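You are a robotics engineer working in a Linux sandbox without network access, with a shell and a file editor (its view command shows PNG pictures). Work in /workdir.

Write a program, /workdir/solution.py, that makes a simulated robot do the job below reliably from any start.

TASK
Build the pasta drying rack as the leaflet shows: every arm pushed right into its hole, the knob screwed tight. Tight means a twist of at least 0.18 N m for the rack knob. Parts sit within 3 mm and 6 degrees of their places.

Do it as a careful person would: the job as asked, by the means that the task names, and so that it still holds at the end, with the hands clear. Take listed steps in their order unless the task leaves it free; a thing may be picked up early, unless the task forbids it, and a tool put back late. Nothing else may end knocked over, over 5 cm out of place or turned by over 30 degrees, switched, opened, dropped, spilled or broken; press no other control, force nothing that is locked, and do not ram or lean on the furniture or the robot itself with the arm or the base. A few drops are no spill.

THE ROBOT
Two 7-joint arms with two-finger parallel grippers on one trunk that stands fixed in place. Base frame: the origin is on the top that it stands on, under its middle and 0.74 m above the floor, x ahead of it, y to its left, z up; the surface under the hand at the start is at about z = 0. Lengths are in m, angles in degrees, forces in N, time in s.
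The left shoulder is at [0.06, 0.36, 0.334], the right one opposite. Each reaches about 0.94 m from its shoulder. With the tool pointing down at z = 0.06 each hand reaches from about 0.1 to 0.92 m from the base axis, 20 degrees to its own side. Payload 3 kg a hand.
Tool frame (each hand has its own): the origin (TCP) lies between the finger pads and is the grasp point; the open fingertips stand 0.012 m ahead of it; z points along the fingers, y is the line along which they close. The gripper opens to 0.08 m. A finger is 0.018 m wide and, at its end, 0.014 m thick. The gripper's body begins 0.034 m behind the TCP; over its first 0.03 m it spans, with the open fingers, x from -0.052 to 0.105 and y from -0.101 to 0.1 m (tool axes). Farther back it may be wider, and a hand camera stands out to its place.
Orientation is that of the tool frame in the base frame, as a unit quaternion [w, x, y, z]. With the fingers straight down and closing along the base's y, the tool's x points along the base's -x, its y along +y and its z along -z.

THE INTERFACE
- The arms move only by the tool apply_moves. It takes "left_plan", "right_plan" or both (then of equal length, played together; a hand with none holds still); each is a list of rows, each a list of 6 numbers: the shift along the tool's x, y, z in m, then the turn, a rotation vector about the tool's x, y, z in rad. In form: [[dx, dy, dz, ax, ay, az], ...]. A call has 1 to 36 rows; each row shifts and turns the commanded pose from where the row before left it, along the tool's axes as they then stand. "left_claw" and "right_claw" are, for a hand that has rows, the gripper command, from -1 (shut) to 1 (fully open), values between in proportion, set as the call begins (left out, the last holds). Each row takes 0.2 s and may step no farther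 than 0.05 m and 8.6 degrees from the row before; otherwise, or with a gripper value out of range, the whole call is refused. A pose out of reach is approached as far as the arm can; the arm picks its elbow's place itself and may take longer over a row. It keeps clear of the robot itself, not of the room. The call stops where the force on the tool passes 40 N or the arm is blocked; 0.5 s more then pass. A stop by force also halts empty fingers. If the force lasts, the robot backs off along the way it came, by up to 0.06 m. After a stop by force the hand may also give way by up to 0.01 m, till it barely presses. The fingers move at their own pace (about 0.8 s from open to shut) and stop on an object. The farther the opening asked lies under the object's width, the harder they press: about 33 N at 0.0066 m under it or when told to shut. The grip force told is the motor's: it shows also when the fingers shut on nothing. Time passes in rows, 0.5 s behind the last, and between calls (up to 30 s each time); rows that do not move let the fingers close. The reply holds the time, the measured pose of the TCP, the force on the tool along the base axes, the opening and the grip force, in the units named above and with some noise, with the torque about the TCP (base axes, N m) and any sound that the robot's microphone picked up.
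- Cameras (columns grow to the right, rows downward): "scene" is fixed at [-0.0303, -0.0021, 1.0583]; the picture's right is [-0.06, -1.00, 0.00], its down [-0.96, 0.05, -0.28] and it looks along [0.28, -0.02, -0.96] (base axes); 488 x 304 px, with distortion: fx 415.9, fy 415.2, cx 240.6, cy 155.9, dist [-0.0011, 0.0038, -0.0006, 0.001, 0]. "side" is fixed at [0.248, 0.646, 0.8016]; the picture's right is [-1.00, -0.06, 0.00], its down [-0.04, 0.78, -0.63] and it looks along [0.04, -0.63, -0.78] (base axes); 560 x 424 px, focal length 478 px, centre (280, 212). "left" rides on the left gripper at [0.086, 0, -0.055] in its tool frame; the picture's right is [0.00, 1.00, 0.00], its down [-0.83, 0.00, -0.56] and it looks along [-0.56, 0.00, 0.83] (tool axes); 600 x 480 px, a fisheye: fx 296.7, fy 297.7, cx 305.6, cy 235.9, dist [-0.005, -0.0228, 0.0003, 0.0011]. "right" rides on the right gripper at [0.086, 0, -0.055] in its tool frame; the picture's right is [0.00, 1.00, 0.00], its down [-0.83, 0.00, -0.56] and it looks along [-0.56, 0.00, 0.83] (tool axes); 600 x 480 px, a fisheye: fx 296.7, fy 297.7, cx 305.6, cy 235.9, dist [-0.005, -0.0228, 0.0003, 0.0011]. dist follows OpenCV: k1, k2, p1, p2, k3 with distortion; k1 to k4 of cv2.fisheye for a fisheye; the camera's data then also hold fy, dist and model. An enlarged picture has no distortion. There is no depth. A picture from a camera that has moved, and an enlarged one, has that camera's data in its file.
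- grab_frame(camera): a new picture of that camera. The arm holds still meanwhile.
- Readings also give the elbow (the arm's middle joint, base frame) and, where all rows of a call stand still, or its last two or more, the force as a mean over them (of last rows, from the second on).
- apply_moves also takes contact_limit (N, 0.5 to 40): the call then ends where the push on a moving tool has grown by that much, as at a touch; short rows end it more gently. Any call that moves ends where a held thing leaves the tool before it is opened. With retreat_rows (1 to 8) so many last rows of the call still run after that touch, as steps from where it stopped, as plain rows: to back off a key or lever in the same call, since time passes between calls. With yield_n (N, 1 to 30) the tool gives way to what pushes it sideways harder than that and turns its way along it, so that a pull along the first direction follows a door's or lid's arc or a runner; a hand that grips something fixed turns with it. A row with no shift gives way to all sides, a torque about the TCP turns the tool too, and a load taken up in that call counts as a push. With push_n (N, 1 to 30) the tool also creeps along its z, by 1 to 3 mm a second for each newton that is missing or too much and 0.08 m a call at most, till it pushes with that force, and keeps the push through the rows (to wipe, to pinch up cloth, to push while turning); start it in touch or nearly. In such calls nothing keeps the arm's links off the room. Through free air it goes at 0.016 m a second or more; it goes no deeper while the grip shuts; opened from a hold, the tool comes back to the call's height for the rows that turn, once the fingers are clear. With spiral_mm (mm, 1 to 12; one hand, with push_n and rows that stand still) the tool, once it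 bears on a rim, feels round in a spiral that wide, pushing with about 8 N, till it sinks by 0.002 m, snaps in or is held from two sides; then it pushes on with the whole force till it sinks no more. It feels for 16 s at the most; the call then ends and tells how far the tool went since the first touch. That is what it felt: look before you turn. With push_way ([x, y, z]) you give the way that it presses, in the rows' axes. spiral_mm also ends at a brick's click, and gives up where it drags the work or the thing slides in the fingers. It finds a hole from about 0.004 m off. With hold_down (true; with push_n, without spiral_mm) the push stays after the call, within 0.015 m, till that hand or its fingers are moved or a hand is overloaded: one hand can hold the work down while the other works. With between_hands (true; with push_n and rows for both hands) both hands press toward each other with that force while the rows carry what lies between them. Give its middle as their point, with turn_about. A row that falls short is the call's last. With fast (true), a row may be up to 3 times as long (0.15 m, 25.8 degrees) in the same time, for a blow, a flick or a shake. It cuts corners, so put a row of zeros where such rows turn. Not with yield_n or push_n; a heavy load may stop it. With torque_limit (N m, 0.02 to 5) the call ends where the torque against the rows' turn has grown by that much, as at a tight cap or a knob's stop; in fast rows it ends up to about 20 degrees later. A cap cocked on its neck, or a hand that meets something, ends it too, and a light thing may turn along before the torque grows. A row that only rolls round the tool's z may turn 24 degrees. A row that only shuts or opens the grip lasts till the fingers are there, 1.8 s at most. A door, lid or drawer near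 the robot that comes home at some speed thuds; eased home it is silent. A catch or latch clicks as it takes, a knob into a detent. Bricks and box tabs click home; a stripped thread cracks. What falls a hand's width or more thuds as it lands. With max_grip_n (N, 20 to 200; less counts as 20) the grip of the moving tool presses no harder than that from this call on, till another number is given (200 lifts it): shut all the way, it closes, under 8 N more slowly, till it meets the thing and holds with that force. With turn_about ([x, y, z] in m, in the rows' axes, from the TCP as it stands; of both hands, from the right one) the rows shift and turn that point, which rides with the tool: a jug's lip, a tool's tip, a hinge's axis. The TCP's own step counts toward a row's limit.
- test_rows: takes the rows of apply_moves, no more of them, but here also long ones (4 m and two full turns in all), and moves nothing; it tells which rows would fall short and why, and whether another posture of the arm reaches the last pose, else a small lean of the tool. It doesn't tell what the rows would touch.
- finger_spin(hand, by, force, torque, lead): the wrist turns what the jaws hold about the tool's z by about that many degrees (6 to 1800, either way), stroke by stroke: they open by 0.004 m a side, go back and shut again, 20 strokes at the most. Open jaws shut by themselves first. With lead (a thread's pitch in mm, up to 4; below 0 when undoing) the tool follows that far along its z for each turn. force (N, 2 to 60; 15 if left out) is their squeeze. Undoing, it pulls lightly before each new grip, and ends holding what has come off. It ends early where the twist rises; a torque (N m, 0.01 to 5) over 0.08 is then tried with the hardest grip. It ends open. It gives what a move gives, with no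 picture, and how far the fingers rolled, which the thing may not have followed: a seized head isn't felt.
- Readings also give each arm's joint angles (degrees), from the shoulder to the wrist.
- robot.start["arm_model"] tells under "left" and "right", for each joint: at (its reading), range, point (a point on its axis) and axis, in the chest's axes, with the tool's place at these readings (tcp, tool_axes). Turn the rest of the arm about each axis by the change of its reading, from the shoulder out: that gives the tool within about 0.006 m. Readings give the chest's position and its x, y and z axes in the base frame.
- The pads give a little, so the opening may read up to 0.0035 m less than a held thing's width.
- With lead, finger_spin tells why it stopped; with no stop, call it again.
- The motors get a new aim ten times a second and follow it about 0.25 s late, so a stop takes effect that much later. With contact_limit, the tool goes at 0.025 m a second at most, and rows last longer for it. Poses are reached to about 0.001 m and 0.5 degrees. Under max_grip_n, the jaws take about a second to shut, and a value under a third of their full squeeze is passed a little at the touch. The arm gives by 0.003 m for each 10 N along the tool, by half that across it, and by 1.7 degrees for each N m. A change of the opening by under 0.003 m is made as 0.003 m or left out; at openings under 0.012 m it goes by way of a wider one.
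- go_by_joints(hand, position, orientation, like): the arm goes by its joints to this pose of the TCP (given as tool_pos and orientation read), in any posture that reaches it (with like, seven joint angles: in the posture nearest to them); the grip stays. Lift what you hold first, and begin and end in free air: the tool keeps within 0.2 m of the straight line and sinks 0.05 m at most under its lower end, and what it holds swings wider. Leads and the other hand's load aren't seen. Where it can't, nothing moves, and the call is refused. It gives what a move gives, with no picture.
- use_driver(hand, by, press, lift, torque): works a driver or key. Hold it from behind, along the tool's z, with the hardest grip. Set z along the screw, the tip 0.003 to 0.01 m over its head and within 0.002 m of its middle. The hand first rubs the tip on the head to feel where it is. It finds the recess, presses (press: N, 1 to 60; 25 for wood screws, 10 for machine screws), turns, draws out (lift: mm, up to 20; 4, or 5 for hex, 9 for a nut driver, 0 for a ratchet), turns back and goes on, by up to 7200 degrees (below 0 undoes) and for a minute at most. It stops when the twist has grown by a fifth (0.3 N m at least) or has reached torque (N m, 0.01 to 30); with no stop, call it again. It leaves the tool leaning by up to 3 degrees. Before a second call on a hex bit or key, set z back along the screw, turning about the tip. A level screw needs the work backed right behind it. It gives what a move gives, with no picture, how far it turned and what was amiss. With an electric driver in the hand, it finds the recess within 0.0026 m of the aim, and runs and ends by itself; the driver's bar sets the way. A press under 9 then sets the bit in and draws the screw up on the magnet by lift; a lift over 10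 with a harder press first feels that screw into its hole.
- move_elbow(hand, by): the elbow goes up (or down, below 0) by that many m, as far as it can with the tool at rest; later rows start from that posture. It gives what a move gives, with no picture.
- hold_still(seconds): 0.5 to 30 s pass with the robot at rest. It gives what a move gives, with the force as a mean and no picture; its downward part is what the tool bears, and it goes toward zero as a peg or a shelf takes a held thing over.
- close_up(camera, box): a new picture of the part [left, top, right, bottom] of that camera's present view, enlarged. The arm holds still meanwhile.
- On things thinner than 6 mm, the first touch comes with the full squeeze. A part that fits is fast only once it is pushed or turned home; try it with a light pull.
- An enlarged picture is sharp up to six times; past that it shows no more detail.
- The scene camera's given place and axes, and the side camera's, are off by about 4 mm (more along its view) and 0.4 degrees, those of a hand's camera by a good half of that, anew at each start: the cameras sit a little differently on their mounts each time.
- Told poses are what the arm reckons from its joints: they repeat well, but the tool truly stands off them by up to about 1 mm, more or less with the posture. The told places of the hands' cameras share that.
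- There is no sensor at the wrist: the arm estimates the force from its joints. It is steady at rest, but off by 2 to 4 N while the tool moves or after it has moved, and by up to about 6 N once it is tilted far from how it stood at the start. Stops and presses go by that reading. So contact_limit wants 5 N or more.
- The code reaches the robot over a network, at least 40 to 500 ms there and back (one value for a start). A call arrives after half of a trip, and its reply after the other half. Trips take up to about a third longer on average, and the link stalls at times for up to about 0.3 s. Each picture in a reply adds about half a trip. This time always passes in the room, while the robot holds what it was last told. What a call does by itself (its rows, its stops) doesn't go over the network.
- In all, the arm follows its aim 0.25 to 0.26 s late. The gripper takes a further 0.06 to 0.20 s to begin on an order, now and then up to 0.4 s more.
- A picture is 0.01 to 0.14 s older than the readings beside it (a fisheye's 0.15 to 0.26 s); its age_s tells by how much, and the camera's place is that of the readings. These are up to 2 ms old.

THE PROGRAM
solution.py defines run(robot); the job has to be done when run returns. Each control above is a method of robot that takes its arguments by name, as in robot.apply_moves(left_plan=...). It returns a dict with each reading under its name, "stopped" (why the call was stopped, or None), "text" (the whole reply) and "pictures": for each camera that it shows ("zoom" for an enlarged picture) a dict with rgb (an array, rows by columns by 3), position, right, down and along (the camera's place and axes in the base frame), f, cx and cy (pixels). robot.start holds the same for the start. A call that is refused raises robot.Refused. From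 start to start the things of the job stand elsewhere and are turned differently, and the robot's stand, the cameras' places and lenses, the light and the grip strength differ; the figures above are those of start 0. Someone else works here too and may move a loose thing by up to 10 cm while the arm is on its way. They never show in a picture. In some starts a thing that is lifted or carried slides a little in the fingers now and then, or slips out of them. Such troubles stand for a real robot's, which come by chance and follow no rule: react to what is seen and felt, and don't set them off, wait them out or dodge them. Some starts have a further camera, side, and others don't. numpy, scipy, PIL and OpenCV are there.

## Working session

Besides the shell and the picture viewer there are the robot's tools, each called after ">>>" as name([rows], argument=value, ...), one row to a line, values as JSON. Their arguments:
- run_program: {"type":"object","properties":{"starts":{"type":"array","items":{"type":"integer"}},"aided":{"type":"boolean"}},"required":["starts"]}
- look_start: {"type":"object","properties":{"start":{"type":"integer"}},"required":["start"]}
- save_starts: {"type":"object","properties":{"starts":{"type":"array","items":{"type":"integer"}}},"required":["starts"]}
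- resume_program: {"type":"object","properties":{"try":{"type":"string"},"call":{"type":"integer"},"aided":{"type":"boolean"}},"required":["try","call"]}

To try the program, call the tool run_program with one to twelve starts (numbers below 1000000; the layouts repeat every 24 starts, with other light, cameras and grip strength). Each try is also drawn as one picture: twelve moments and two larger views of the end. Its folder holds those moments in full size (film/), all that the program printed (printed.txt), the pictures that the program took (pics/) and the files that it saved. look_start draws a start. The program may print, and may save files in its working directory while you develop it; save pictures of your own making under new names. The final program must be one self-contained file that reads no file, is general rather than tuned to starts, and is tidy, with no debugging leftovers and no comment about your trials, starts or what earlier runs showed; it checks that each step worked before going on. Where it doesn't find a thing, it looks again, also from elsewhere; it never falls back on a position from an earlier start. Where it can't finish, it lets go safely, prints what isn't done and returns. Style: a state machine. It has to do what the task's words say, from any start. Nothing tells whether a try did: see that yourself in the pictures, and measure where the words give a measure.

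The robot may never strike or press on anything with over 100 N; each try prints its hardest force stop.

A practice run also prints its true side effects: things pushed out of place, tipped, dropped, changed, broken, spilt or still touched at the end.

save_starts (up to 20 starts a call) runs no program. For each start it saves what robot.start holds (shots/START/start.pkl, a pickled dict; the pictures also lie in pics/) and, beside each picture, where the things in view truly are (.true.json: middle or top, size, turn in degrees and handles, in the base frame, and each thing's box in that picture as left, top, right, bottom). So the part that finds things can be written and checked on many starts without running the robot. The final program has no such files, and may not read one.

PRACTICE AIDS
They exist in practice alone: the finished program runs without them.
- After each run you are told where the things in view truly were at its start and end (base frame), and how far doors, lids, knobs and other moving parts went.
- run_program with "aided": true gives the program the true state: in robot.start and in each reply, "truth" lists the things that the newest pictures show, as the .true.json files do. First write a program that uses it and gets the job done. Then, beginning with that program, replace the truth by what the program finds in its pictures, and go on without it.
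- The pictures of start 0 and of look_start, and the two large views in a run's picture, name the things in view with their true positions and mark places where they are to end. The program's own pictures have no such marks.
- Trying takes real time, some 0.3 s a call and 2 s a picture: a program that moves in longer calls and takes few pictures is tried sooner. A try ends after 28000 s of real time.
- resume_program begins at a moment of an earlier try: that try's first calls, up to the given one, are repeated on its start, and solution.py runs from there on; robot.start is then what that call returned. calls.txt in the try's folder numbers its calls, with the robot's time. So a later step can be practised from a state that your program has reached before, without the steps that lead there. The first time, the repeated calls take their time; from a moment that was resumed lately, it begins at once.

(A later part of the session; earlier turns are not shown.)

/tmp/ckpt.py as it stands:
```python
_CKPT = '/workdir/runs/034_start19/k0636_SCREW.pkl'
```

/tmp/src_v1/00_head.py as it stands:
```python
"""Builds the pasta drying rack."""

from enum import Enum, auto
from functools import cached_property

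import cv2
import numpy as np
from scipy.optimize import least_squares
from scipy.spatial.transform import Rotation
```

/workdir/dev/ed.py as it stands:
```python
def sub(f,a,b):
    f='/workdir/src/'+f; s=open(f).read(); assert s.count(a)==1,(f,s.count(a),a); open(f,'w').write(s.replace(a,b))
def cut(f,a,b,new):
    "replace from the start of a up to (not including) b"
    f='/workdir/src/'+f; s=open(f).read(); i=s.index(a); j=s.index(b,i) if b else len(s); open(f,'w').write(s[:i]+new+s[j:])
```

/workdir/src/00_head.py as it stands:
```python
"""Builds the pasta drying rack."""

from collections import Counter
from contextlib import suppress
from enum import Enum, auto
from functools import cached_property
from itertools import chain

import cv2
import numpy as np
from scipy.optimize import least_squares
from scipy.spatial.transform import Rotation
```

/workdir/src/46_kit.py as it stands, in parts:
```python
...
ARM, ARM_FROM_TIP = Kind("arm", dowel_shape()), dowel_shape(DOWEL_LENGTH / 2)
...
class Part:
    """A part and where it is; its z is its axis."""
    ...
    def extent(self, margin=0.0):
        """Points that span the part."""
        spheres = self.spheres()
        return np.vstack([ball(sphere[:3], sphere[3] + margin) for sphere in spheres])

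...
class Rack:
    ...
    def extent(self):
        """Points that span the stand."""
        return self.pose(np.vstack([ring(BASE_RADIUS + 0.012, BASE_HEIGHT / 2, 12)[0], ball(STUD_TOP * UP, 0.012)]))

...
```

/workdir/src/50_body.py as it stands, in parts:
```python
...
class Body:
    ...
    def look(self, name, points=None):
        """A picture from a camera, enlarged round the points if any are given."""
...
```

```bash
cd /workdir && cat src/60_worker.py src/65_gauge.py
```

```text
# ---------------------------------------------------------------- moving

PARKED = np.radians([-22, -72, 0, 144, 0, 110, -22])
HEADROOM = Obstacles(planes=[(UP, 0.05)])


class Worker:
    """Moves one hand at a time among the things on the bench."""

    def __init__(self, body, bench):
        self.body, self.bench = body, bench
        self.rng = np.random.default_rng(0)
        self.hand = HANDS[0]
        self.held = None  # the part in that hand, with its pose in the tool frame
        self.exits = []  # the poses that lead from a tight place back to free air
        self.reach, self.snags = None, []  # the last reach, and those that ended in a setback

    @property
    def tool(self):
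        return self.body.pose(self.hand)

    @property
    def force(self):
        return self.body.force(self.hand)

    def other_arm(self, hand, parked):
        other = other_hand(hand)
        centres, radii = self.body.arms[other].spheres(PARKED if parked else self.body.joints(other), finger_spheres(0.08))
        near = slice(None) if not parked else radii > 0.03
        return Obstacles(rods=[(c, c, r + Space.SELF_MARGIN / 2) for c, r in zip(centres[0, near], radii[near])])

    def plan(self, hand, ways, solids):
        """The best of the ways for a hand; those that have failed before count as hard."""
        posture = self.body.joints(hand) if hand == self.hand else PARKED
        snags = [snag.way.goal for snag in self.snags if snag.hand == hand]
        costs = [way.cost + 0.6 * sum(np.dot(way.goal.gap(snag), (100, 3)) < 1 for snag in snags) for way in ways]
        return ways and plan(hand, self.body.arms[hand], solids + self.other_arm(hand, True), ways, costs, self.rng, posture)

    def plan_either(self, ways, solids):
        """Plans for the hand that is at work, and for the other as well if that one is free to rest and has it hard."""
        reach = self.plan(self.hand, ways, solids)
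        if self.held or (reach and reach.score > 0.5):
            return reach
        return best([reach, self.plan(other_hand(self.hand), ways, solids)])

    def shun(self):
        self.snags += filter(None, [self.reach])
        self.reach = None

    def travel(self, reach, opening=None):
        """Takes the hand to the beginning of its way, with the other arm parked."""
        if not reach:
            raise Setback("out of reach")
        self.leave()
        self.reach = reach
        self.park(other_hand(reach.hand))
        self.hand = reach.hand
        beginning = (reach.way.poses() + [reach.way.goal])[0]
        self._route(self.hand, reach.posture, beginning)
        self.move(beginning, settle=2, opening=opening)

    def hover(self, spot):
        """Takes a camera over a spot of the table, and tells whether that could be done."""
        bench = self.bench
        standing = sum((arm.foot for arm in self.body.arms.values()), POLE + bench.rack.solids())
        near_table = bench.room.holds(spot + ring(0.08, 0, 8)[0]).any()
        reach = near_table and self.plan_either(overlooks(spot, standing, self.rng), bench.solids())
        if reach:
            self.travel(reach)
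        return bool(reach)

    def leave(self, **options):
        """Goes back to free air."""
        exits, self.exits = self.exits, []
        for pose in exits:
            self.body.glide(self.hand, pose, settle=2 * (pose is exits[-1]), **options)
        self.check()

    def park(self, hand):
        if np.abs(self.body.joints(hand) - PARKED).max() > 0.2:
            self._route(hand, PARKED, self.body.arms[hand].forward(PARKED))

    def stand_back(self):
        self.leave()
        self.park(other_hand(self.hand))
        self.park(self.hand)

    def _route(self, hand, goal, pose):
        arm, here = self.body.arms[hand], self.body.joints(hand)
        riding = finger_spheres(self.body.opening(hand))
        if self.held and hand == self.hand:
            riding = np.vstack([riding, self.held.spheres()])
        space = Space(arm, self.bench.solids() + HEADROOM + self.other_arm(hand, False), riding)
        route = space.route(here, goal, self.rng) or space.route(here, goal, self.rng, 0.008)
        if route is None:
            raise Setback("no free path")
        for corner in route:
            count = int(np.abs((corner - here) / [1, 1, 1, 1, 1.5, 1.5, 2.6]).max()) + 1
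            for q in np.linspace(here, corner, count + 1)[1:]:
                try:
                    self.check(self.body.swing(hand, q, pose if np.allclose(q, goal) else arm.forward(q)))
                except self.body.robot.Refused:
                    for step in np.linspace(here, q, 5)[1:]:
                        self.check(self.body.glide(hand, arm.forward(step)))
                here = q

    def check(self, stopped=None):
        """Raises if the held part is gone or the move was stopped."""
        if self.held and not self.grips(self.held.kind):
            name, self.held = self.held.kind.name, None
            raise Setback(f"the {name} slipped out", self.tool.p)
        if stopped:
            raise Setback(stopped)

    def grips(self, kind):
        return -0.0055 < self.body.opening(self.hand) - 2 * kind.radius < 0.003

    def move(self, pose, **options):
        """Goes straight through free air."""
        for _ in range(2):
            self.check(self.body.glide(self.hand, pose, **options))
            distance, angle = self.tool.gap(pose)
            if distance < 0.003 and angle < 0.04:
                return
        raise Setback("the arm fell short")

    def aim(self, pose):
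        """Goes to a pose as exactly as the arm can."""
        self.move(pose, settle=1)
        if self.tool.gap(pose)[0] > 0.0005:
            self.move(pose, settle=1)

    def feel(self, pose, limit=7):
        """Goes slowly toward a pose till it touches something, and tells how much of the way is left."""
        way = unit(pose.p - self.tool.p)
        self.body.glide(self.hand, pose, pace=0.005, contact_limit=limit)
        self.check()
        return float((pose.p - self.tool.p) @ way)

    def grope(self, way):
        """Presses lightly along the way and circles ever wider; tells whether the held part dropped in."""
        start, across = self.tool.p, axes(way, self.tool.y)
        self.body.nudge(self.hand, [0.0025 * way])
        for radius in (0.001, 0.0015, 0.002, 0.0025):
            circle = ring(radius, 0, 12)[0] @ across.T
            self.check(self.body.nudge(self.hand, [*circle, circle[0], np.zeros(3)]))
            if (self.tool.p - start) @ way > 0.0015:
                return True
        self.body.nudge(self.hand, [-0.0025 * way])
        return False

    def work_in(self, goal):
        """Feels its way to a pose, past the rims that the held part catches on; tells whether it got there."""
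        way = unit(goal.p - self.tool.p)
        for _ in range(4):
            if self.feel(goal) < 0.0025:
                return True
            if not self.grope(way):
                return False
            goal = self.tool.shifted(((goal.p - self.tool.p) @ way) * way)
        return False

    def wriggle(self, aside, ahead):
        """Steps aside and goes ahead in a narrow helix, so that a tip that grazes a rim slips past it."""
        circles = np.tile(ring(0.0006, 0, 7)[0], (2, 1)) @ axes(ahead, self.tool.y).T
        helix = circles + np.linspace(0, 1, len(circles))[:, None] * ahead
        self.check(self.body.nudge(self.hand, aside + np.array([np.zeros(3), *helix, ahead, ahead])))

    def press(self, goal, way):
        """Goes slowly to a pose, and on along the way in tiny steps till something pushes back."""
        free = self.force
        self.move(goal.shifted(-0.001 * way), pace=0.003, settle=2)
        for _ in range(5):
            if (free - self.force) @ way > 3.5:
                break
            self.check(self.body.nudge(self.hand, [0.0007 * way] * 2))

    def take(self, part, way):
        """Goes down round a part with the grip of this way, and shuts the fingers on it."""
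        kind, goal = part.kind, part.pose * way.grip.inverse()
        self.exits = [goal.shifted(way.leads[0])]
        self.move(goal.shifted(-0.035 * goal.z))
        if all(self.feel(goal) > 0.0035 for _ in range(2)):
            raise Setback(f"the hand met something at the {kind.name}", part.pose.p)
        self.body.jaws(self.hand, 0.0)
        if not self.grips(kind):
            self.body.jaws(self.hand, kind.opening)
            raise Setback(f"the fingers missed the {kind.name}", part.pose.p)
        self.held = Part(kind, self.tool.inverse() * part.pose)

    def release(self):
        self.body.jaws(self.hand, self.held.kind.opening)
        self.held = None

    def spin(self, degrees):
        """Screws the knob on by so much, ending with open fingers; tells whether it stood the full twist."""
        self.held = None
        return "torque asked for" in (self.body.spin(self.hand, degrees) or "")

    def look(self, points=None):
        return self.body.look(self.hand, points)
# ---------------------------------------------------------------- measuring


class Gauge:
    """Measures things with the camera of the hand that is at work, and keeps what is known of the rack up to date."""

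    def __init__(self, worker):
        self.worker, self.rack = worker, worker.bench.rack

    def hiding(self, leave_out=None, bare=False):
        """The rack and the held part, as they may block the view."""
        solids, held = self.rack.solids(bare, leave_out), self.worker.held
        return solids + Part(held.kind, self.worker.tool * held.pose).solids() if held else solids

    def fit(self, part, spread, others, shape=None):
        """Fits a part that is about where it is thought to be; the spread is along its own axes."""
        picture = self.worker.look(part.extent(0.004 + 2 * max(spread[:3])))
        return Fit([picture], shape or part.kind.shape, part.pose, spread, part.pose.R, others).search()

    def grip(self):
        """Sees how the held part sits in the fingers, which leave it free only to slide and to swivel between them."""
        held, tool = self.worker.held, self.worker.tool
        kind, part = held.kind, Part(held.kind, tool * held.pose)
        picture, fits = self.worker.look(part.extent(0.008)), []
        for scale in (1, 4):
            spread = np.array([0.002 * scale, 0.0006, 0.002 * scale, 0.01, 0.05 * scale, 0.01])
            fits.append(Fit([picture], kind.rough, part.pose, spread, tool.R).search())
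            if fits[-1].quality > 0.6:
                break
        fit = max(fits, key=lambda fit: fit.quality)
        if fit.quality < 0.42:
            raise Setback(f"the {kind.name} can't be made out in the fingers")
        if kind in HUBS and part.tilt < UPRIGHT:
            pose = spun(fit.pose, best_spin([fit], kind.shape))
            fit = Fit([picture], kind.shape, pose, (0.0005, 0.0005, 0.0005, 0.01, 0.01, 0.04), pose.R).refine()
        held.pose = tool.inverse() * fit.pose
        return held.pose

    def spot_stand(self, camera):
        """Where the stand is, roughly, if this camera shows it."""
        body = self.worker.body
        for _, guess in Overhead(body.look(camera), self.worker.bench.room, 0.003).guesses(ROUND_STAND, [Pose()], 2):
            picture, built = body.look(camera, Rack(guess).extent()), Rack(guess, self.rack.height)
            fit = Fit([picture], ROUND_STAND, guess, (0.006, 0.006, 0.004, 0.003, 0.003, 0), others=built.solids(True)).search()
            if fit.quality > 0.5:
                return Pose(flat(fit.pose.p), rot(self.rack.bearing * UP))
        return None

    def fit_stand(self, shape, spread):
        """Fits the stand to a picture of the whole of it and one of its stud."""
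        rack, look = self.rack, self.worker.look
        pictures = [look(rack.extent()), look(ball(rack.pose((POST_TOP - 0.008) * UP), 0.028))]
        fit = Fit(pictures, shape, rack.pose, spread, others=self.hiding(bare=True)).search()
        if fit.quality < 0.5:
            raise StandLost("the stand is not where it was")
        return fit

    def stand(self):
        """Sees where the stand is, to a fraction of a millimetre."""
        pose = self.fit_stand(STAND, (0.003, 0.003, 0.0005, 0.001, 0.001, 0)).pose
        self.rack.pose = Pose(pose.p, axes(UP, pose.x)).shifted(POST_TOP * flat(pose.z))
        return self.rack.pose

    def stand_bearing(self, fits):
        """Finds how the stand is turned, by its post while that shows and else by its top hub."""
        rack, shape = self.rack, STAND
        if RED in STACK[:rack.height]:
            level, shape = STACK.index(RED), RED.shape
            seats = [Rack(fit.pose).seat(level) for fit in fits]
            fits = [Fit(fit.pictures, RED.rough, seat, (0.001, 0.001, 0.001, 0.02, 0.02, 0), others=self.hiding(level)).search()
                    for fit, seat in zip(fits, seats)]
        rack.bearing += wrap(square_bearing(fits, shape) - rack.bearing, np.pi / 2)
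        rack.pose = spun(rack.pose, rack.bearing)

    def on_post(self, pose):
        """Where the next part of the stack is, if it is on the post at about this pose."""
        kind = STACK[self.rack.height]
        fit = self.fit(Part(kind, pose), (0.001, 0.001, 0.002, 0.02, 0.02, 0), self.hiding(), kind.rough)
        return fit.pose if fit.quality > 0.5 and abs(fit.pose.p[2] - pose.p[2]) < 0.003 else None

    def hub(self, level):
        """Sees where a hub on the post is, and with it the rack, which a push may have shifted."""
        seat = self.rack.seat(level)
        fit = self.fit(Part(STACK[level], seat), (0.002, 0.002, 0.0007, 0.02, 0.02, 0.04), self.hiding(level))
        if fit.quality < 0.45:
            raise StandLost("the rack is not where it was")
        self.rack.pose = self.rack.pose.shifted(flat(fit.pose.p - seat.p))
        return fit.pose

    def peep(self, level, hub):
        """Sees a hub through the gap between the fingers; where too little of it shows, it is taken to have stayed."""
        fit = self.fit(Part(STACK[level], hub), (0.003, 0.003, 0.0004, 0.003, 0.003, 0.03), self.hiding(level))
        return fit.pose if fit.quality > 0.5 and fit.seen > 0.12 else hub

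    def arm(self, hole):
        """Tells whether a hole has an arm in it; if so, notes that, and whether it stands proud of its seat."""
        rack, seat = self.rack, self.rack.arm(hole)
        picture = self.worker.look(Part(ARM, seat).extent(0.02))
        tip = (seat * Pose(-ARM.half * UP)).turned(-DROOP * seat.y)
        for out in (0.001, 0.009):
            fit = Fit([picture], ARM_FROM_TIP, tip.shifted(out * tip.z), (0.001, 0.001, 0.004, 0.04, 0.025, 0),
                      tip.R, self.hiding(hole)).search()
            if fit.quality > 0.5 and fit.seen > 0.5:
                play = out + fit.offset()[2]
                rack.filled.add(hole)
                if play > MOST_PLAY:
                    rack.proud[hole] = fit.pose * Pose((ARM.half - play) * UP)
                return True
        return False

    def knob(self):
        """Where the knob is on the stud, if it is there."""
        level = STACK.index(KNOB)
        guess = self.rack.seat(level).shifted(0.003 * UP)
        fit = self.fit(Part(KNOB, guess), (0.0007, 0.0007, 0.004, 0.02, 0.02, 0), self.hiding(level))
        return fit.pose if fit.quality > 0.45 else None
```

```bash
cd /workdir && cat src/70_choose.py; cat dev/hook.py
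```

```text
# ---------------------------------------------------------------- choosing what to do

LEANS = np.radians([0, -20, 20, -35, -50])


class Errand:
    """A part to take by this reach, the state that puts it away, and the hole that it is for, if any."""

    def __init__(self, part, reach, then, score, hole=None):
        self.part, self.reach, self.then, self.score, self.hole = part, reach, then, score, hole


def worth(option):
    return option.score if option else -2.0


class Chooser:
    """Works out which hand does what, and what has to be moved first so that every step can be reached."""

    def __init__(self, worker):
        self.worker, self.bench = worker, worker.bench

    def insertion(self, hand, hole, grips=ARM_GRIPS, rack=None):
        rack = rack or self.bench.rack
        return self.worker.plan(hand, insertions(rack, hole, grips), self.bench.solids(rack, hole[0]))

    def threading(self, hand, grip, rack=None):
        rack = rack or self.bench.rack
        return self.worker.plan(hand, threadings(rack, grip), self.bench.solids(rack, bare=True))

    def hardest_hole(self, pose):
        """How easy the hardest of all holes would be to fill with the stand at this pose."""
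        scores = []
        for hole in Rack(pose).holes():
            rack = Rack(pose, hole[0] + 1, set(Rack(pose).holes(hole[0] + 1)) - {hole})
            left = worth(self.insertion(HANDS[0], hole, rack=rack))
            scores.append(left if left > 0.3 else max(left, worth(self.insertion(HANDS[1], hole, rack=rack))))
        return min(scores)

    def better_site(self):
        """A pose near by for the bare stand, if there is too little room round it where it is."""
        bench, here = self.bench, self.bench.rack.pose
        score, site = self.hardest_hole(here), None
        if score > 0:
            return None
        fixed = sum((arm.foot for arm in self.worker.body.arms.values()), bench.room.solids)
        spots = bench.free_spots(BASE_RADIUS + 0.006, bench.rack.solids())
        merit = 3 * np.minimum(fixed.distance(spots + 0.26 * UP), 0.235) - np.linalg.norm(spots - here.p, axis=1)
        for spot in spots[np.argsort(-merit)[:5]]:
            there = self.hardest_hole(Pose(spot, here.R))
            if there > score + 0.2:
                score, site = there, Pose(spot, here.R)
            if score > 0.2:
                break
        return site

    def stacking(self, part, rack):
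        """The errand that puts a part on the post of this rack."""
        errands = []
        for hand in HANDS:
            take = self.worker.plan(hand, round_grasps(part, LEANS[:1 if part.kind is KNOB else 3]), self.bench.solids(rack, part))
            put = take and self.threading(hand, take.way.grip, rack)
            if put:
                then = State.SCREW if part.kind is KNOB else State.THREAD
                errands.append(Errand(part, take, then, take.score + min(put.score - 0.5, 0)))
        return best(errands)

    def next_errand(self):
        """The next step of the leaflet, or a part that has to be moved first."""
        rack = self.bench.rack
        if errand := self.clearing():
            return errand
        return self.arming() if rack.open_holes() else self.stacking(self.bench.loose(STACK[rack.height])[0], rack)

    def clearing(self):
        """The errand that moves a part from where it could hardly be taken when its turn comes, if there is one."""
        rack = self.bench.rack
        for level in range(rack.height, len(STACK)):
            kind = STACK[level]
            part = self.bench.loose(kind)[STACK[rack.height:level].count(kind)]
            if part.tilt > UPRIGHT:
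                return self.turning(part)
            later = 1 if part.handy else worth(self.stacking(part, rack.before(level)))
            if later < 0.2:
                now = self.worker.plan_either(round_grasps(part, LEANS), self.bench.solids(leave_out=part))
                if worth(now) > later + 0.3:
                    return Errand(part, now, State.SET_DOWN, now.score)
            part.handy = True
        return None

    def turning(self, part):
        """The errand that turns a fallen part by a quarter, from its head onto its side or from there onto its foot."""
        errands, solids = [], self.bench.solids(leave_out=part)
        for lean in np.radians([40, 50, 60, 70] if part.tilt < np.pi - UPRIGHT else [130, 140, 150]):
            for sign in (-1, 1):
                take = self.worker.plan_either(turning_grasps(part, sign * lean), solids)
                put = take and self.setting_down(take.hand, Part(part.kind, take.way.grip))
                if put:
                    errands.append(Errand(part, take, State.SET_DOWN, take.score + put.score))
        return best(errands)

    def setting_down(self, hand, held):
        """The reach that puts a held part on a bare spot where it is easily taken, even beside the finished rack."""
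        bench, rack, kind = self.bench, self.bench.rack.before(len(STACK) - 1), held.kind
        spots = bench.free_spots(max(kind.radius, kind.half) + 0.014)
        solids = sum((arm.foot for arm in self.worker.body.arms.values()), bench.solids(rack))
        span = np.linalg.norm(spots - flat(self.worker.body.arms[hand].shoulder), axis=1)
        merit = 3 * np.minimum(solids.distance(spots + 0.17 * UP), 0.14) - np.abs(span - 0.45) / 3
        reach = None
        for spot in spots[np.argsort(-merit)[:40:5]]:
            reach = best([reach, self.worker.plan(hand, settings(held, spot), bench.solids(rack))])
            if worth(reach) > 0.2:
                break
        return reach

    def arming(self):
        """The errand that brings an arm to an open hole: the arms near the rack go first, each by its easier hand."""
        holes = self.bench.rack.open_holes()
        puts = {(hand, hole): self.insertion(hand, hole) for hand in HANDS for hole in holes}
        found = None
        for rank, part in enumerate(self.bench.loose(ARM)):
            solids = self.bench.solids(leave_out=part)
            for hand in HANDS:
                hole = max(holes, key=lambda hole: min(worth(puts[hand, hole]), 0.4) - worth(puts[other_hand(hand), hole]) / 3)
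                put = puts[hand, hole]
                take = put and self.worker.plan(hand, arm_grasps(part, [(put.way.grip, 0)]), solids)
                if put and worth(take) < 0.2:
                    take = self.worker.plan(hand, arm_grasps(part, ARM_GRIPS), solids)
                    put = take and self.insertion(hand, hole, [(take.way.grip, 0)])
                if take and put:
                    score = min(take.score, put.score) + (take.score + put.score) / 4 - 0.1 * rank
                    found = best([found, Errand(part, take, State.INSERT, score, hole)])
            if worth(found) > 0.35 - 0.1 * rank:
                break
        return found or self.freeing()

    def freeing(self):
        """The errand that takes an arm, by whatever grip will do, to where it can be taken properly."""
        for part in self.bench.loose(ARM):
            if take := self.worker.plan_either(arm_grasps(part, AWKWARD_ARM_GRIPS), self.bench.solids(leave_out=part)):
                return Errand(part, take, State.SET_DOWN, take.score)
        return None
import time as _time, json as _json, os as _os
_log = open('log.txt', 'w'); _mlog = open('moves.txt', 'w'); _t0 = _time.time(); _n = [0]; _job = [None]; _truth = [[]]
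def _say(*a):
    print(f"{_time.time()-_t0:5.0f} {_job[0].body.reading['time']:6.1f} c{_n[0]}", *a, file=_log, flush=True)
def _mm(v): return np.round(np.asarray(v) * 1000, 1).tolist()
class _Spy:
    def __init__(self, robot): self.r = robot; self.start = robot.start; self.Refused = robot.Refused
    def __getattr__(self, name):
        f = getattr(self.r, name)
        def call(**k):
            try: out = f(**k)
            except self.Refused as e:
                _say('REFUSED', name, str(e)[:300]); raise
            _n[0] += 1
            if out.get('truth'): _truth[0] = out['truth']
            if 'left_tool_pos' in out:
                h = k.get('hand') or ('left' if 'left_plan' in k else 'right' if 'right_plan' in k else _job[0].worker.hand if _job[0].worker else 'left')
                rows = k.get(h + '_plan', [])
                print(_n[0], f"{out['time']:.1f}", name[:5], h[0], len(rows), _mm(out[h + '_tool_pos']), np.round(out[h + '_orientation'], 4).tolist(), 'F', out[h + '_force'], 'M', out[h + '_moment'], 'w', out[h + '_width'], 'q', out[h + '_joint angles'], (out.get('stopped') or '')[:300], file=_mlog, flush=True)
            if out.get('stopped'): _say('STOP', name, out['stopped'][:110].split('; the comm')[0])
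            if name == 'finger_spin': _say('SPIN', k, [l for l in out['text'].split('\n') if not l.startswith(('left_', 'right_', 'chest', 'time'))], [x for x in out if not x.startswith(('left_', 'right_', 'chest', 'time'))], out[k['hand'] + '_tool_pos'], out[k['hand'] + '_moment'])
            for line in out.get('text', '').split('\n'):
                if 'sound' in line.lower() or 'heard' in line.lower(): _say('SOUND', line[:200])
            return out
        return call
def _draw(fit, tag):
    ims = []
    for p in fit.pictures:
        im = (255 * (p.rgb / 255.0) ** 0.7).astype(np.uint8).copy()
        t = Trace(p, fit.shape, fit.pose, np.eye(3), fit.others)
        if len(t.points):
            miss, clear = p.edges.nearest(t.pixels, t.normals, 2)
            for (u, v), a, c in zip(t.pixels, miss, clear):
                cv2.circle(im, (int(u * 16), int(v * 16)), 20, (0, 255, 255) if c > 0.4 and abs(a) < 1.5 else (255, 0, 255), -1, cv2.LINE_AA, 4)
        ims.append(cv2.resize(im, (600, 600)))
    cv2.imwrite(f'f{_n[0]:04d}_{tag}.jpg', np.hstack(ims)[..., ::-1])
_refine = Fit.refine
def _logged(self):
    import sys
    out = _refine(self); f = sys._getframe(1)
    if f.f_code.co_name == 'search': f = f.f_back
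    if f.f_code.co_name in ('fit', 'fit_stand', '<listcomp>'): f = f.f_back
    who = f.f_code.co_name
    if who != 'find_parts':
        o = self.offset(); tr = ''
        if _truth[0]:
            t = min(_truth[0], key=lambda t: np.linalg.norm((np.array(t['centre']) - (self.pose.p if self.shape.top < 0.2 else self.pose.p + 0.141 * UP))))
            tr = f"true {t['name'][-9:]} {_mm(self.pose.p - t['centre'])} yaw {t['yaw']} tilt {t['tilt']}"
        _say(f'  fit {who} q{self.quality:.2f} s{self.seen:.2f} p{_mm(self.pose.p)} d{_mm(o[:3])} {np.degrees(o[3:]).round(1).tolist()} yaw{np.degrees(bearing(self.pose.x)):.1f}', tr)
        _draw(self, who)
    return out
Fit.refine = _logged
def _wrap(cls, name, fmt):
    f = getattr(cls, name)
    def g(self, *a, **k):
        try: out = f(self, *a, **k)
        except Setback as e:
            if cls is Job: _say('SETBACK', name, e)
            raise
        fmt(self, a, out); return out
    setattr(cls, name, g)
def _parts(j): return ' '.join(f"{p.kind.name[:3]}({p.pose.p[0]:.3f},{p.pose.p[1]:.3f},{p.pose.p[2]*1e3:.0f},q{p.quality:.2f})" for p in j.bench.parts)
def _state(name):
    def fmt(j, a, out):
        extra = ''
        if name == 'choose' and out is State.PICK:
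            e = j.errand; extra = f"{e.part.kind.name} {_mm(e.part.pose.p)} {e.reach.hand} {e.then.name} {e.hole} score {e.score:.2f} q{np.degrees(e.reach.posture).round().tolist()}"
        if name == 'search': extra = _parts(j)
        if name == 'survey': r = j.bench.room; extra = f'{r.front:.3f} {r.right:.3f} {r.left:.3f} {r.leaflet}'
        if name == 'calibrate': extra = str({h: (_mm(j.body.correction[h].p), np.degrees(rotvec(j.body.correction[h].R)).round(2).tolist()) for h in HANDS}) + f' yaw {np.degrees(bearing(j.bench.rack.pose.x)):.1f}'
        _say(name.upper(), '->', out.name, extra)
        j.state = out; _dump(j, f'k{_n[0]:04d}_{out.name}.pkl')
    return fmt
for _s in State:
    if _s is not State.END: _wrap(Job, _s.name.lower(), _state(_s.name.lower()))
_wrap(Worker, 'feel', lambda w, a, out: _say('  feel left', round(out * 1000, 1), 'F', w.body.force(w.hand).tolist(), 'off', _mm((a[0].inverse() * w.tool).p)))
_wrap(Worker, 'grope', lambda w, a, out: _say('  grope', out, _mm(w.tool.p), w.body.force(w.hand).tolist()))
_wrap(Job, 'enter', lambda j, a, out: _say('  enter', out, 'F', j.worker.force.tolist()))
_wrap(Gauge, 'arm', lambda g, a, out: _say('  arm', a[0], out, 'PROUD' if a[0] in g.rack.proud else ''))
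_wrap(Worker, 'press', lambda w, a, out: _say('  pressed', w.force.tolist(), round((w.tool.p - a[0].p) @ a[1] * 1000, 1)))
_wrap(Worker, 'take', lambda w, a, out: _say('  shut', w.body.opening(w.hand)))
_wrap(Worker, 'travel', lambda w, a, out: _say('  at', w.hand, f'{a[0].score:.2f}', _mm(w.tool.p), 'dq', np.degrees(np.abs(w.body.joints(w.hand) - a[0].posture).max()).round()))
import pickle as _pickle, gzip as _gzip
def _dump(j, path):
    names = {id(v): k for k, v in globals().items() if isinstance(v, (Kind, Shape)) or (isinstance(v, type) and v.__module__ == Job.__module__)}
    class P(_pickle.Pickler):
        def persistent_id(self, o):
            if isinstance(o, State): return ('state', o.name)
            if isinstance(o, _Spy): return ('robot', '')
            if isinstance(o, BaseException) or o is j.body.reading: return ('none', '')
            if isinstance(o, np.ndarray) and o.dtype == np.uint8 and o.ndim == 3: return ('none', '')
            if id(o) in names: return ('global', names[id(o)])
    with _gzip.open(path, 'wb', 1) as f: P(f).dump(j)
def _load(path, robot):
    class U(_pickle.Unpickler):
        def persistent_load(self, t): return State[t[1]] if t[0] == 'state' else robot if t[0] == 'robot' else None if t[0] == 'none' else globals()[t[1]]
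    j = U(_gzip.open(path, 'rb')).load(); j.body.reading = robot.start
    return j
def run(robot):
    if globals().get('_CKPT'):
        j = _job[0] = _load(_CKPT, _Spy(robot)); _n[0] = int(_os.path.basename(_CKPT)[1:5]); j.body.reading = j.body.robot.hold_still(seconds=0.5)
    else:
        j = _job[0] = Job(_Spy(robot))
    _pre = globals().get('_prepare')
    if _pre: _pre(j)
    j.run()
    if j.bench: cv2.imwrite('bare.png', j.bench.bare.astype(np.uint8) * 255)
```

```bash
cd /workdir && cat src/90_job.py
```

```text
# ---------------------------------------------------------------- the job


class State(Enum):
    SURVEY = auto()
    FIND_STAND = auto()
    CALIBRATE = auto()
    SEARCH = auto()
    MOVE_STAND = auto()
    CHOOSE = auto()
    PICK = auto()
    SET_DOWN = auto()
    THREAD = auto()
    INSERT = auto()
    PUSH = auto()
    SCREW = auto()
    TIGHTEN = auto()
    INSPECT = auto()
    RECOVER = auto()
    FINISH = auto()
    END = auto()


class Job:
    """The state machine: each state is the method of its name, which returns the next state."""

    def __init__(self, robot):
        self.body, self.state = Body(robot), State.SURVEY
        self.bench = self.worker = self.gauge = self.chooser = self.errand = self.trouble = self.clue = None
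        self.calibrated = self.sited = False
        self.inspected = True
        self.white = {}  # how each hand's camera shows something white
        self.setbacks = Counter()  # by the number of parts that the rack then lacked

    def run(self):
        while self.state is not State.END:
            try:
                self.state = getattr(self, self.state.name.lower())()
            except (Setback, self.body.robot.Refused) as trouble:
                self.trouble, self.state = trouble, State.RECOVER

    def survey(self):
        """Lifts both hands over the table and sees where its edges, the walls and the leaflet are."""
        body = self.body
        for hand, side in zip(HANDS, (1, -1)):
            here = body.pose(hand)
            body.glide(hand, here.shifted(max(0, SAFE_HEIGHT - here.p[2]) * UP))
            body.glide(hand, pointing_down((0.38, 0.36 * side, 0.42), 0), settle=2)
        pictures = [body.look(hand) for hand in HANDS]
        self.bench = Bench(Room(pictures))
        for picture in pictures:
            self.bench.note_ground(picture)
        self.worker = Worker(body, self.bench)
        self.gauge, self.chooser = Gauge(self.worker), Chooser(self.worker)
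        return State.FIND_STAND

    def find_stand(self):
        """Seeks the stand's base with the cameras as they are, and then from over one place after another."""
        worker, rack = self.worker, self.bench.rack
        rack.pose, self.calibrated = None, False
        overheads = (worker.hand for spot in self.bench.lookouts() if worker.hover(spot))
        for camera in chain(HANDS, ["scene"], overheads):
            rack.pose = self.gauge.spot_stand(camera)
            if rack.pose:
                return State.CHOOSE
        raise StandLost("the stand is not to be seen")

    def calibrate(self):
        """Looks at the stand from three sides with each hand, to correct its camera and to see how the post is turned."""
        worker, rack, fits = self.worker, self.bench.rack, []
        for hand in HANDS:
            toward = bearing(rack.pose.p - self.body.arms[hand].shoulder)
            for turn in np.radians([-60, 0, 60]):
                views = stand_views(rack, toward + turn + np.radians([0, -20, 20, -40, 40]))
                worker.travel(worker.plan(hand, views, self.bench.solids()))
                fits.append(self.gauge.fit_stand(ROUND_STAND, (0.007, 0.007, 0.005, 0.005, 0.005, 0)))
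            base = fits[-1].pose(ring(0.06, BASE_HEIGHT, 60)[0])
            self.white.setdefault(hand, np.median(colours_at(fits[-1].pictures[0], base), axis=0))
            self.body.correction[hand] *= mount_error(fits[-3:])
        self.gauge.stand_bearing(fits)
        self.gauge.stand()
        self.calibrated = True
        return State.CHOOSE

    def search(self):
        """Looks over the table, from the clue outward, till no part is missing."""
        bench, clue = self.bench, self.clue
        spots, self.clue = bench.lookouts(), None
        if clue is None:
            clue = bench.rack.pose.p
        else:
            self.look_over(flat(clue))
        spot = clue
        while spots and bench.missing():
            spot = spots.pop(np.argmin([np.linalg.norm(other - clue) + np.linalg.norm(other - spot) / 2 for other in spots]))
            self.look_over(spot)
        if bench.missing():
            raise Setback(f"no {bench.missing()[0].name} is to be found")
        return State.CHOOSE

    def look_over(self, spot):
        """Notes the parts and the bare ground round a spot; once things have gone wrong, parts may lie anyhow."""
        worker, bench = self.worker, self.bench
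        if worker.hover(spot):
            picture = worker.look(spot + ring(0.2, 0, 16)[0])
            picture.blockers += POLE + bench.rack.solids()
            bench.note_ground(picture)
            odd = [rests for rests in ODD_RESTS if self.setbacks and rests[0].rough in [kind.rough for kind in bench.missing()]]
            for part in find_parts(picture, bench.room, USUAL_RESTS + odd, self.white[worker.hand]):
                bench.note(part)

    def move_stand(self):
        """Lifts the bare stand by its post to a place near by, if the hands couldn't reach round it where it is."""
        worker, rack = self.worker, self.bench.rack
        site = self.chooser.better_site()
        if site:
            ways = [grasp(Part(POST, rack.pose), end_grip(POST, spin, 0)) for spin in np.arange(4) * np.pi / 2]
            reach = worker.plan_either(ways, self.bench.solids(bare=True))
            worker.travel(reach, POST.opening)
            worker.take(Part(POST, self.gauge.stand()), reach.way)
            here, hold = worker.tool, reach.way.grip.inverse()
            self.body.glide(worker.hand, here.shifted(0.012 * UP), pace=0.004)
            self.body.glide(worker.hand, (site * hold).shifted(0.012 * UP), pace=0.008)
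            self.body.glide(worker.hand, site * hold, pace=0.002, settle=2)
            worker.release()
            rack.pose = Pose(flat(worker.tool.p), site.R)
            worker.exits = [worker.tool.shifted(0.1 * UP)]
            worker.leave()
            self.gauge.stand()
        self.sited = True
        return State.CHOOSE

    def choose(self):
        """Sees to what is not known or not right yet, and then picks the next step of the leaflet."""
        bench, rack = self.bench, self.bench.rack
        for wanted, state in ((rack.pose is None, State.FIND_STAND), (self.worker.held, State.SET_DOWN),
                              (not self.calibrated, State.CALIBRATE), (not self.inspected, State.INSPECT),
                              (rack.proud, State.PUSH), (self.clue is not None or bench.missing(), State.SEARCH),
                              (not self.sited, State.MOVE_STAND), (not rack.faults(), State.FINISH),
                              (not rack.needs(), State.TIGHTEN)):
            if wanted:
                return state
        self.errand = self.chooser.next_errand()
        if not self.errand:
            nearest = bench.loose(ARM if rack.open_holes() else STACK[rack.height])[0]
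            bench.parts.remove(nearest)
            raise Setback(f"the next {nearest.kind.name} can't be reached", nearest.pose.p)
        return State.PICK

    def pick(self):
        """Looks at the part once more from close by, takes it and lifts it."""
        worker, part, way = self.worker, self.errand.part, self.errand.reach.way
        kind, expected = part.kind, way.goal * way.grip
        worker.travel(self.errand.reach, kind.opening)
        spread = (0.004, 0.003, 0.004, 0.02, 0.03, 0) if kind is ARM else (0.003, 0.003, 0.004, 0.1, 0.1, 0)
        fit = self.gauge.fit(Part(kind, expected), spread, self.gauge.hiding(), kind.rough)
        part.pose = fit.pose
        distance, angle = expected.gap(fit.pose)
        if fit.quality > 0.45 and (distance > 0.012 or angle > 0.2):
            return State.CHOOSE
        self.bench.parts.remove(part)
        if fit.quality <= 0.45:
            raise Setback(f"the {kind.name} is not where it was", expected.p)
        worker.take(part, way)
        worker.leave(pace=0.015)
        self.gauge.grip()
        return self.errand.then

    def set_down(self):
        """Puts the held part on a bare spot, as nearly upright as its grip allows."""
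        worker, kind = self.worker, self.worker.held.kind
        reach = self.chooser.setting_down(worker.hand, worker.held)
        worker.travel(reach)
        goal = reach.way.goal
        worker.exits = reach.way.poses()
        worker.move(goal.shifted(0.018 * UP))
        worker.feel(goal.shifted(-0.012 * UP))
        part = Part(kind, worker.tool * worker.held.pose, 0.0, handy=True)
        worker.release()
        worker.leave()
        if part.tilt < 0.15:
            self.bench.note(part)
        else:
            self.clue = part.pose.p
        return State.CHOOSE

    def over_post(self):
        """Brings the held part just over the stud, and returns its way down."""
        worker = self.worker
        worker.travel(self.chooser.threading(worker.hand, worker.held.pose))
        self.gauge.stand()
        way = min(threadings(self.bench.rack, self.gauge.grip()), key=lambda way: worker.tool.gap(way.goal)[1])
        worker.exits = way.poses()[::-1]
        worker.aim(worker.exits[0])
        return way

    def thread(self):
        """Lowers a hub or a spacer onto the post, lets it slide to its seat and sees that it is there."""
        worker, rack = self.worker, self.bench.rack
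        kind, way = worker.held.kind, self.over_post()
        if not worker.work_in(way.goal):
            raise StandLost(f"the {kind.name} doesn't go onto the post")
        worker.release()
        worker.leave()
        if not self.gauge.on_post(rack.seat(rack.height)):
            raise Setback(f"the {kind.name} is not on its seat", rack.pose.p)
        rack.height += 1
        return State.CHOOSE

    def insert(self):
        """Brings the held arm before its hole, pushes it in till the rack pushes back, and sees that it stays."""
        worker, gauge, rack, hole = self.worker, self.gauge, self.bench.rack, self.errand.hole
        reach = self.chooser.insertion(worker.hand, hole, [(worker.held.pose, 0)])
        worker.travel(reach)
        view, above, before = reach.way.leads
        hub = gauge.hub(hole[0])
        seat = rack.arm(hole).shifted((hub.p - rack.arm(hole).p)[2] * UP)
        worker.move((seat * worker.held.pose.inverse()).shifted(above), settle=1)
        for _ in range(3):
            goal = seat * gauge.grip().inverse()
            worker.exits = [goal.shifted(before), goal.shifted(above)]
            worker.aim(goal.shifted(before))
            if self.enter(hole, hub):
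                break
            worker.move(goal.shifted(before), pace=0.002)
        else:
            raise Setback("the arm doesn't find its hole")
        worker.press(goal, -seat.z)
        worker.release()
        worker.exits = [goal.shifted(0.04 * UP), goal.shifted(view)]
        worker.leave()
        gauge.hub(hole[0])
        if not gauge.arm(hole):
            raise Setback("the arm is not in its hole", seat.p)
        return State.CHOOSE

    def enter(self, hole, hub):
        """Puts the held arm's tip into the hole, and tells whether it went in rather than pushed the rack away."""
        worker, rack, level = self.worker, self.bench.rack, hole[0]
        inward, free = -rack.arm(hole).z, worker.force
        hub = self.gauge.peep(level, hub)
        way = rack.arm(hole, hub)((HOLE_DEPTH - ARM.half) * UP) - (worker.tool * worker.held.pose)(-ARM.half * UP)
        worker.wriggle(way - (way @ inward) * inward, (way @ inward + 0.006) * inward)
        return (free - worker.force) @ inward < 3.5 and (self.gauge.peep(level, hub).p - hub.p) @ inward < 0.0025

    def push(self):
        """Pushes an arm that stands proud of its seat home, with shut fingers on its end."""
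        worker, rack = self.worker, self.bench.rack
        hole, home = rack.proud.popitem()
        self.inspected = False
        reach = worker.plan_either(pushings(home), self.bench.solids(leave_out=hole))
        worker.travel(reach, 0.0)
        worker.exits = reach.way.poses()[::-1]
        worker.move(worker.exits[0])
        worker.press(reach.way.goal, -home.z)
        worker.move(worker.exits[0], pace=0.002)
        self.setbacks[len(rack.needs())] += 1
        return State.CHOOSE

    def screw(self):
        """Sets the knob on the stud and gives it its first turns."""
        worker = self.worker
        way = self.over_post()
        worker.feel(way.goal, 6)
        if abs((worker.tool * worker.held.pose).p[2] - KNOB.half - STUD_TOP) > 0.004:
            raise Setback("the knob doesn't meet the stud")
        worker.spin(720)
        self.bench.rack.height += 1
        return State.TIGHTEN

    def tighten(self):
        """Turns the knob till it is down on the hub and has stood the full twist twice."""
        worker, rack, level = self.worker, self.bench.rack, len(STACK) - 1
        reach = worker.plan_either(round_grasps(Part(KNOB, rack.seat(level)), [0]), self.bench.solids(leave_out=level))
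        worker.travel(reach, KNOB.opening)
        self.gauge.hub(level - 1)
        worker.exits, stops = reach.way.poses(), 0
        for _ in range(8):
            knob = self.gauge.knob()
            if knob is None:
                rack.height -= 1
                raise Setback("the knob is not on the stud", rack.pose.p)
            if stops >= 2 and knob.p[2] < rack.seat(level).p[2] + 0.002:
                rack.tight, self.inspected = True, False
                return State.CHOOSE
            worker.aim(Pose(knob.p + KNOB.grip_height * UP, axes(-UP, worker.tool.x)))
            stops = stops + 1 if worker.spin(1800) else 0
        raise Setback("the knob doesn't get tight")

    def inspect(self):
        """Looks at the rack from all round, and notes what is truly on it."""
        worker, gauge, rack = self.worker, self.gauge, self.bench.rack
        if rack.height < len(STACK) - 1 and not rack.open_holes():
            worker.travel(worker.plan_either(stand_views(rack, np.arange(8) * np.pi / 4), self.bench.solids()))
            gauge.stand()
            if gauge.on_post(rack.seat(rack.height)):
                rack.height += 1
            elif perched := gauge.on_post(rack.pose * Pose((POST_TOP + STACK[rack.height].half) * UP)):
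                self.bench.note(Part(STACK[rack.height], perched, handy=True))
        for number in range(4):
            holes = [hole for hole in rack.holes(rack.height) if hole[1] == number]
            for aside in (0, 0.6, -0.6):
                if holes:
                    worker.travel(worker.plan_either(arm_views(rack, holes, aside), self.bench.solids()))
                    gauge.hub(rack.holes(rack.height)[-1][0])
                    holes = [hole for hole in holes if not gauge.arm(hole) and hole in rack.filled]
            rack.filled -= set(holes)
        self.inspected = True
        return State.CHOOSE

    def recover(self):
        """Gets the hand clear after a setback and decides how to go on."""
        worker, trouble = self.worker, self.trouble
        stage = len(self.bench.rack.needs()) if worker else None
        self.setbacks[stage] += 1
        if not worker or self.setbacks[stage] > PATIENCE:
            return State.FINISH
        worker.shun()
        worker.leave()
        if getattr(trouble, "clue", None) is not None:
            self.clue = trouble.clue
        if isinstance(trouble, StandLost):
            return State.FIND_STAND
        if worker.held and self.setbacks[stage] % 2:
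            return self.errand.then
        if self.bench.rack.pose and np.linalg.norm(flat(worker.tool.p - self.bench.rack.pose.p)) < 0.3:
            self.inspected = False
        return State.CHOOSE

    def finish(self):
        """Puts down what is still held, takes the hands clear and tells what isn't done."""
        if self.worker:
            with suppress(Setback, self.body.robot.Refused):
                if self.worker.held:
                    self.set_down()
            with suppress(Setback, self.body.robot.Refused):
                self.worker.stand_back()
        faults = self.bench.rack.faults() if self.bench else ["nothing is built"]
        print(f"Not done: {'; '.join(faults)} ({self.trouble})." if faults else "The rack is built.")
        return State.END


def run(robot):
    Job(robot).run()
```

```bash
cd /workdir && cat > dev/lint.py <<'P'
import ast, builtins, sys, re, symtable
src = open(sys.argv[1] if len(sys.argv) > 1 else 'solution.py').read()
top = symtable.symtable(src, 'x', 'exec')
glob = {s.get_name() for s in top.get_symbols() if s.is_assigned() or s.is_imported() or s.is_namespace()}
def walk(t):
    for s in t.get_symbols():
        if s.is_global() and s.is_referenced() and s.get_name() not in glob and not hasattr(builtins, s.get_name()):
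            print('undefined', s.get_name(), 'in', t.get_name(), t.get_lineno())
        if t.get_type() == 'function' and s.is_local() and not s.is_referenced() and not s.get_name().startswith(('_', '.')) and s.get_name() != 'self':
            if not any(s.get_name() in [x.get_name() for x in c.get_symbols() if x.is_free()] for c in t.get_children()):
                print('unused local', s.get_name(), 'in', t.get_name(), t.get_lineno())
    for c in t.get_children(): walk(c)
walk(top)
tree = ast.parse(src)
names = [n.id for n in ast.walk(tree) if isinstance(n, ast.Name) and isinstance(n.ctx, ast.Load)] + [n.attr for n in ast.walk(tree) if isinstance(n, ast.Attribute) and isinstance(n.ctx, ast.Load)]
for g in sorted(glob):
    if g not in names: print('unused global', g)
defined = set()
for n in ast.walk(tree):
    if isinstance(n, ast.ClassDef):
        for m in n.body:
            if isinstance(m, ast.FunctionDef):
                defined.add(m.name)
                if m.name not in names and not m.name.startswith('__') and n.name != 'Job': print('unused method', n.name, m.name)
            if isinstance(m, ast.Assign):
                for t in ast.walk(m):
                    if isinstance(t, ast.Name) and isinstance(t.ctx, ast.Store): defined.add(t.id)
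    if isinstance(n, ast.Attribute) and isinstance(n.ctx, ast.Store):
        defined.add(n.attr)
        if n.attr not in names: print('unread attr', n.attr, n.lineno)
import numpy as np, cv2
from scipy.spatial.transform import Rotation
known = set(dir(np)) | set(dir(np.ndarray)) | set(dir(cv2)) | set(dir(Rotation)) | set(dir(np.linalg)) | set(dir(list)) | set(dir(dict)) | set(dir(set)) | set(dir(str)) | set(dir(np.random)) | set(dir(np.random.default_rng()))
print('unknown attrs', sorted({n.attr for n in ast.walk(tree) if isinstance(n, ast.Attribute) and n.attr not in defined | known}))
print('long lines', [i + 1 for i, l in enumerate(src.split('\n')) if len(l) > 130])
P
dev/build.sh && ./py dev/lint.py; cat dev/build.sh dev/resume.sh; ls runs | tail -5; df -h /workdir | tail -1
```

```text
unused local w in finger_spheres 145
unused local upper in _cover_links 166
unused local a2 in _cover_links 166
unused local a4 in _cover_links 166
unused local side in square 517
unused local height in square 517
unused local face in square 517
unused local start in __init__ 528
unused local b in spacer_shape 605
unused local reach in search 664
unused local blur in rate 715
unused local doubt in square_bearing 734
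unused local margin in extent 805
unused local count in __init__ 907
unused local height in leaning 995
unused local tilt in leaning 995
unused local chest in __init__ 1060
unused local part in round_grasps 1239
unused local lean in turning_grasps 1244
unused local upward in turning_grasps 1244
unused local grips in arm_grasps 1251
unused local shallower in arm_grasps 1251
unused local leans in arm_grips 1258
unused local rack in stand_views 1333
unused local inward in arm_views 1339
unused local kind in loose 1365
unused local snags in plan 1435
unused local level in stand_bearing 1670
unused local number in inspect 2158
unused global least_squares
unknown attrs ['Refused', 'apply_moves', 'close_up', 'finger_spin', 'go_by_joints', 'grab_frame', 'start']
long lines [1335, 1785]
#!/bin/bash
# build.sh [extra files]: joins src/ (and the extra files) into solution.py
cd /workdir
python3 - "$@" <<'P'
import glob,sys
files=sorted(glob.glob('src/*.py'))+sys.argv[1:]
parts=[open(f).read().strip('\n') for f in files]
out=parts[0]+'\n\n'+parts[1]+'\n\n\n'+'\n\n\n'.join(parts[2:])+'\n'
open('solution.py','w').write(out)
P
python3 -m py_compile solution.py
#!/bin/bash
# resume.sh <run dir> <checkpoint prefix> [extra files]
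cd /workdir; f=$(ls /workdir/runs/$1/$2*.pkl | tail -1); shift; shift
echo "_CKPT = '$f'" > /tmp/ckpt.py; dev/build.sh dev/hook.py /tmp/ckpt.py "$@"; echo $f
031_start19
032_start19
033_start19
034_start19
035_start19
/dev/vda        252G  2.1G   80G   3% /
```

```bash
cd /workdir && ./py - <<'P'
from ed import *
sub('00_head.py', "from scipy.optimize import least_squares\n", "")
sub('65_gauge.py', """        picture = self.worker.look(Part(ARM, seat).extent(0.02))
""", """        picture = self.worker.look(Part(ARM, seat).extent(0.02))
        rack.proud.pop(hole, None)
""")
P
dev/build.sh dev/hook.py
```

```text
(no output)
```

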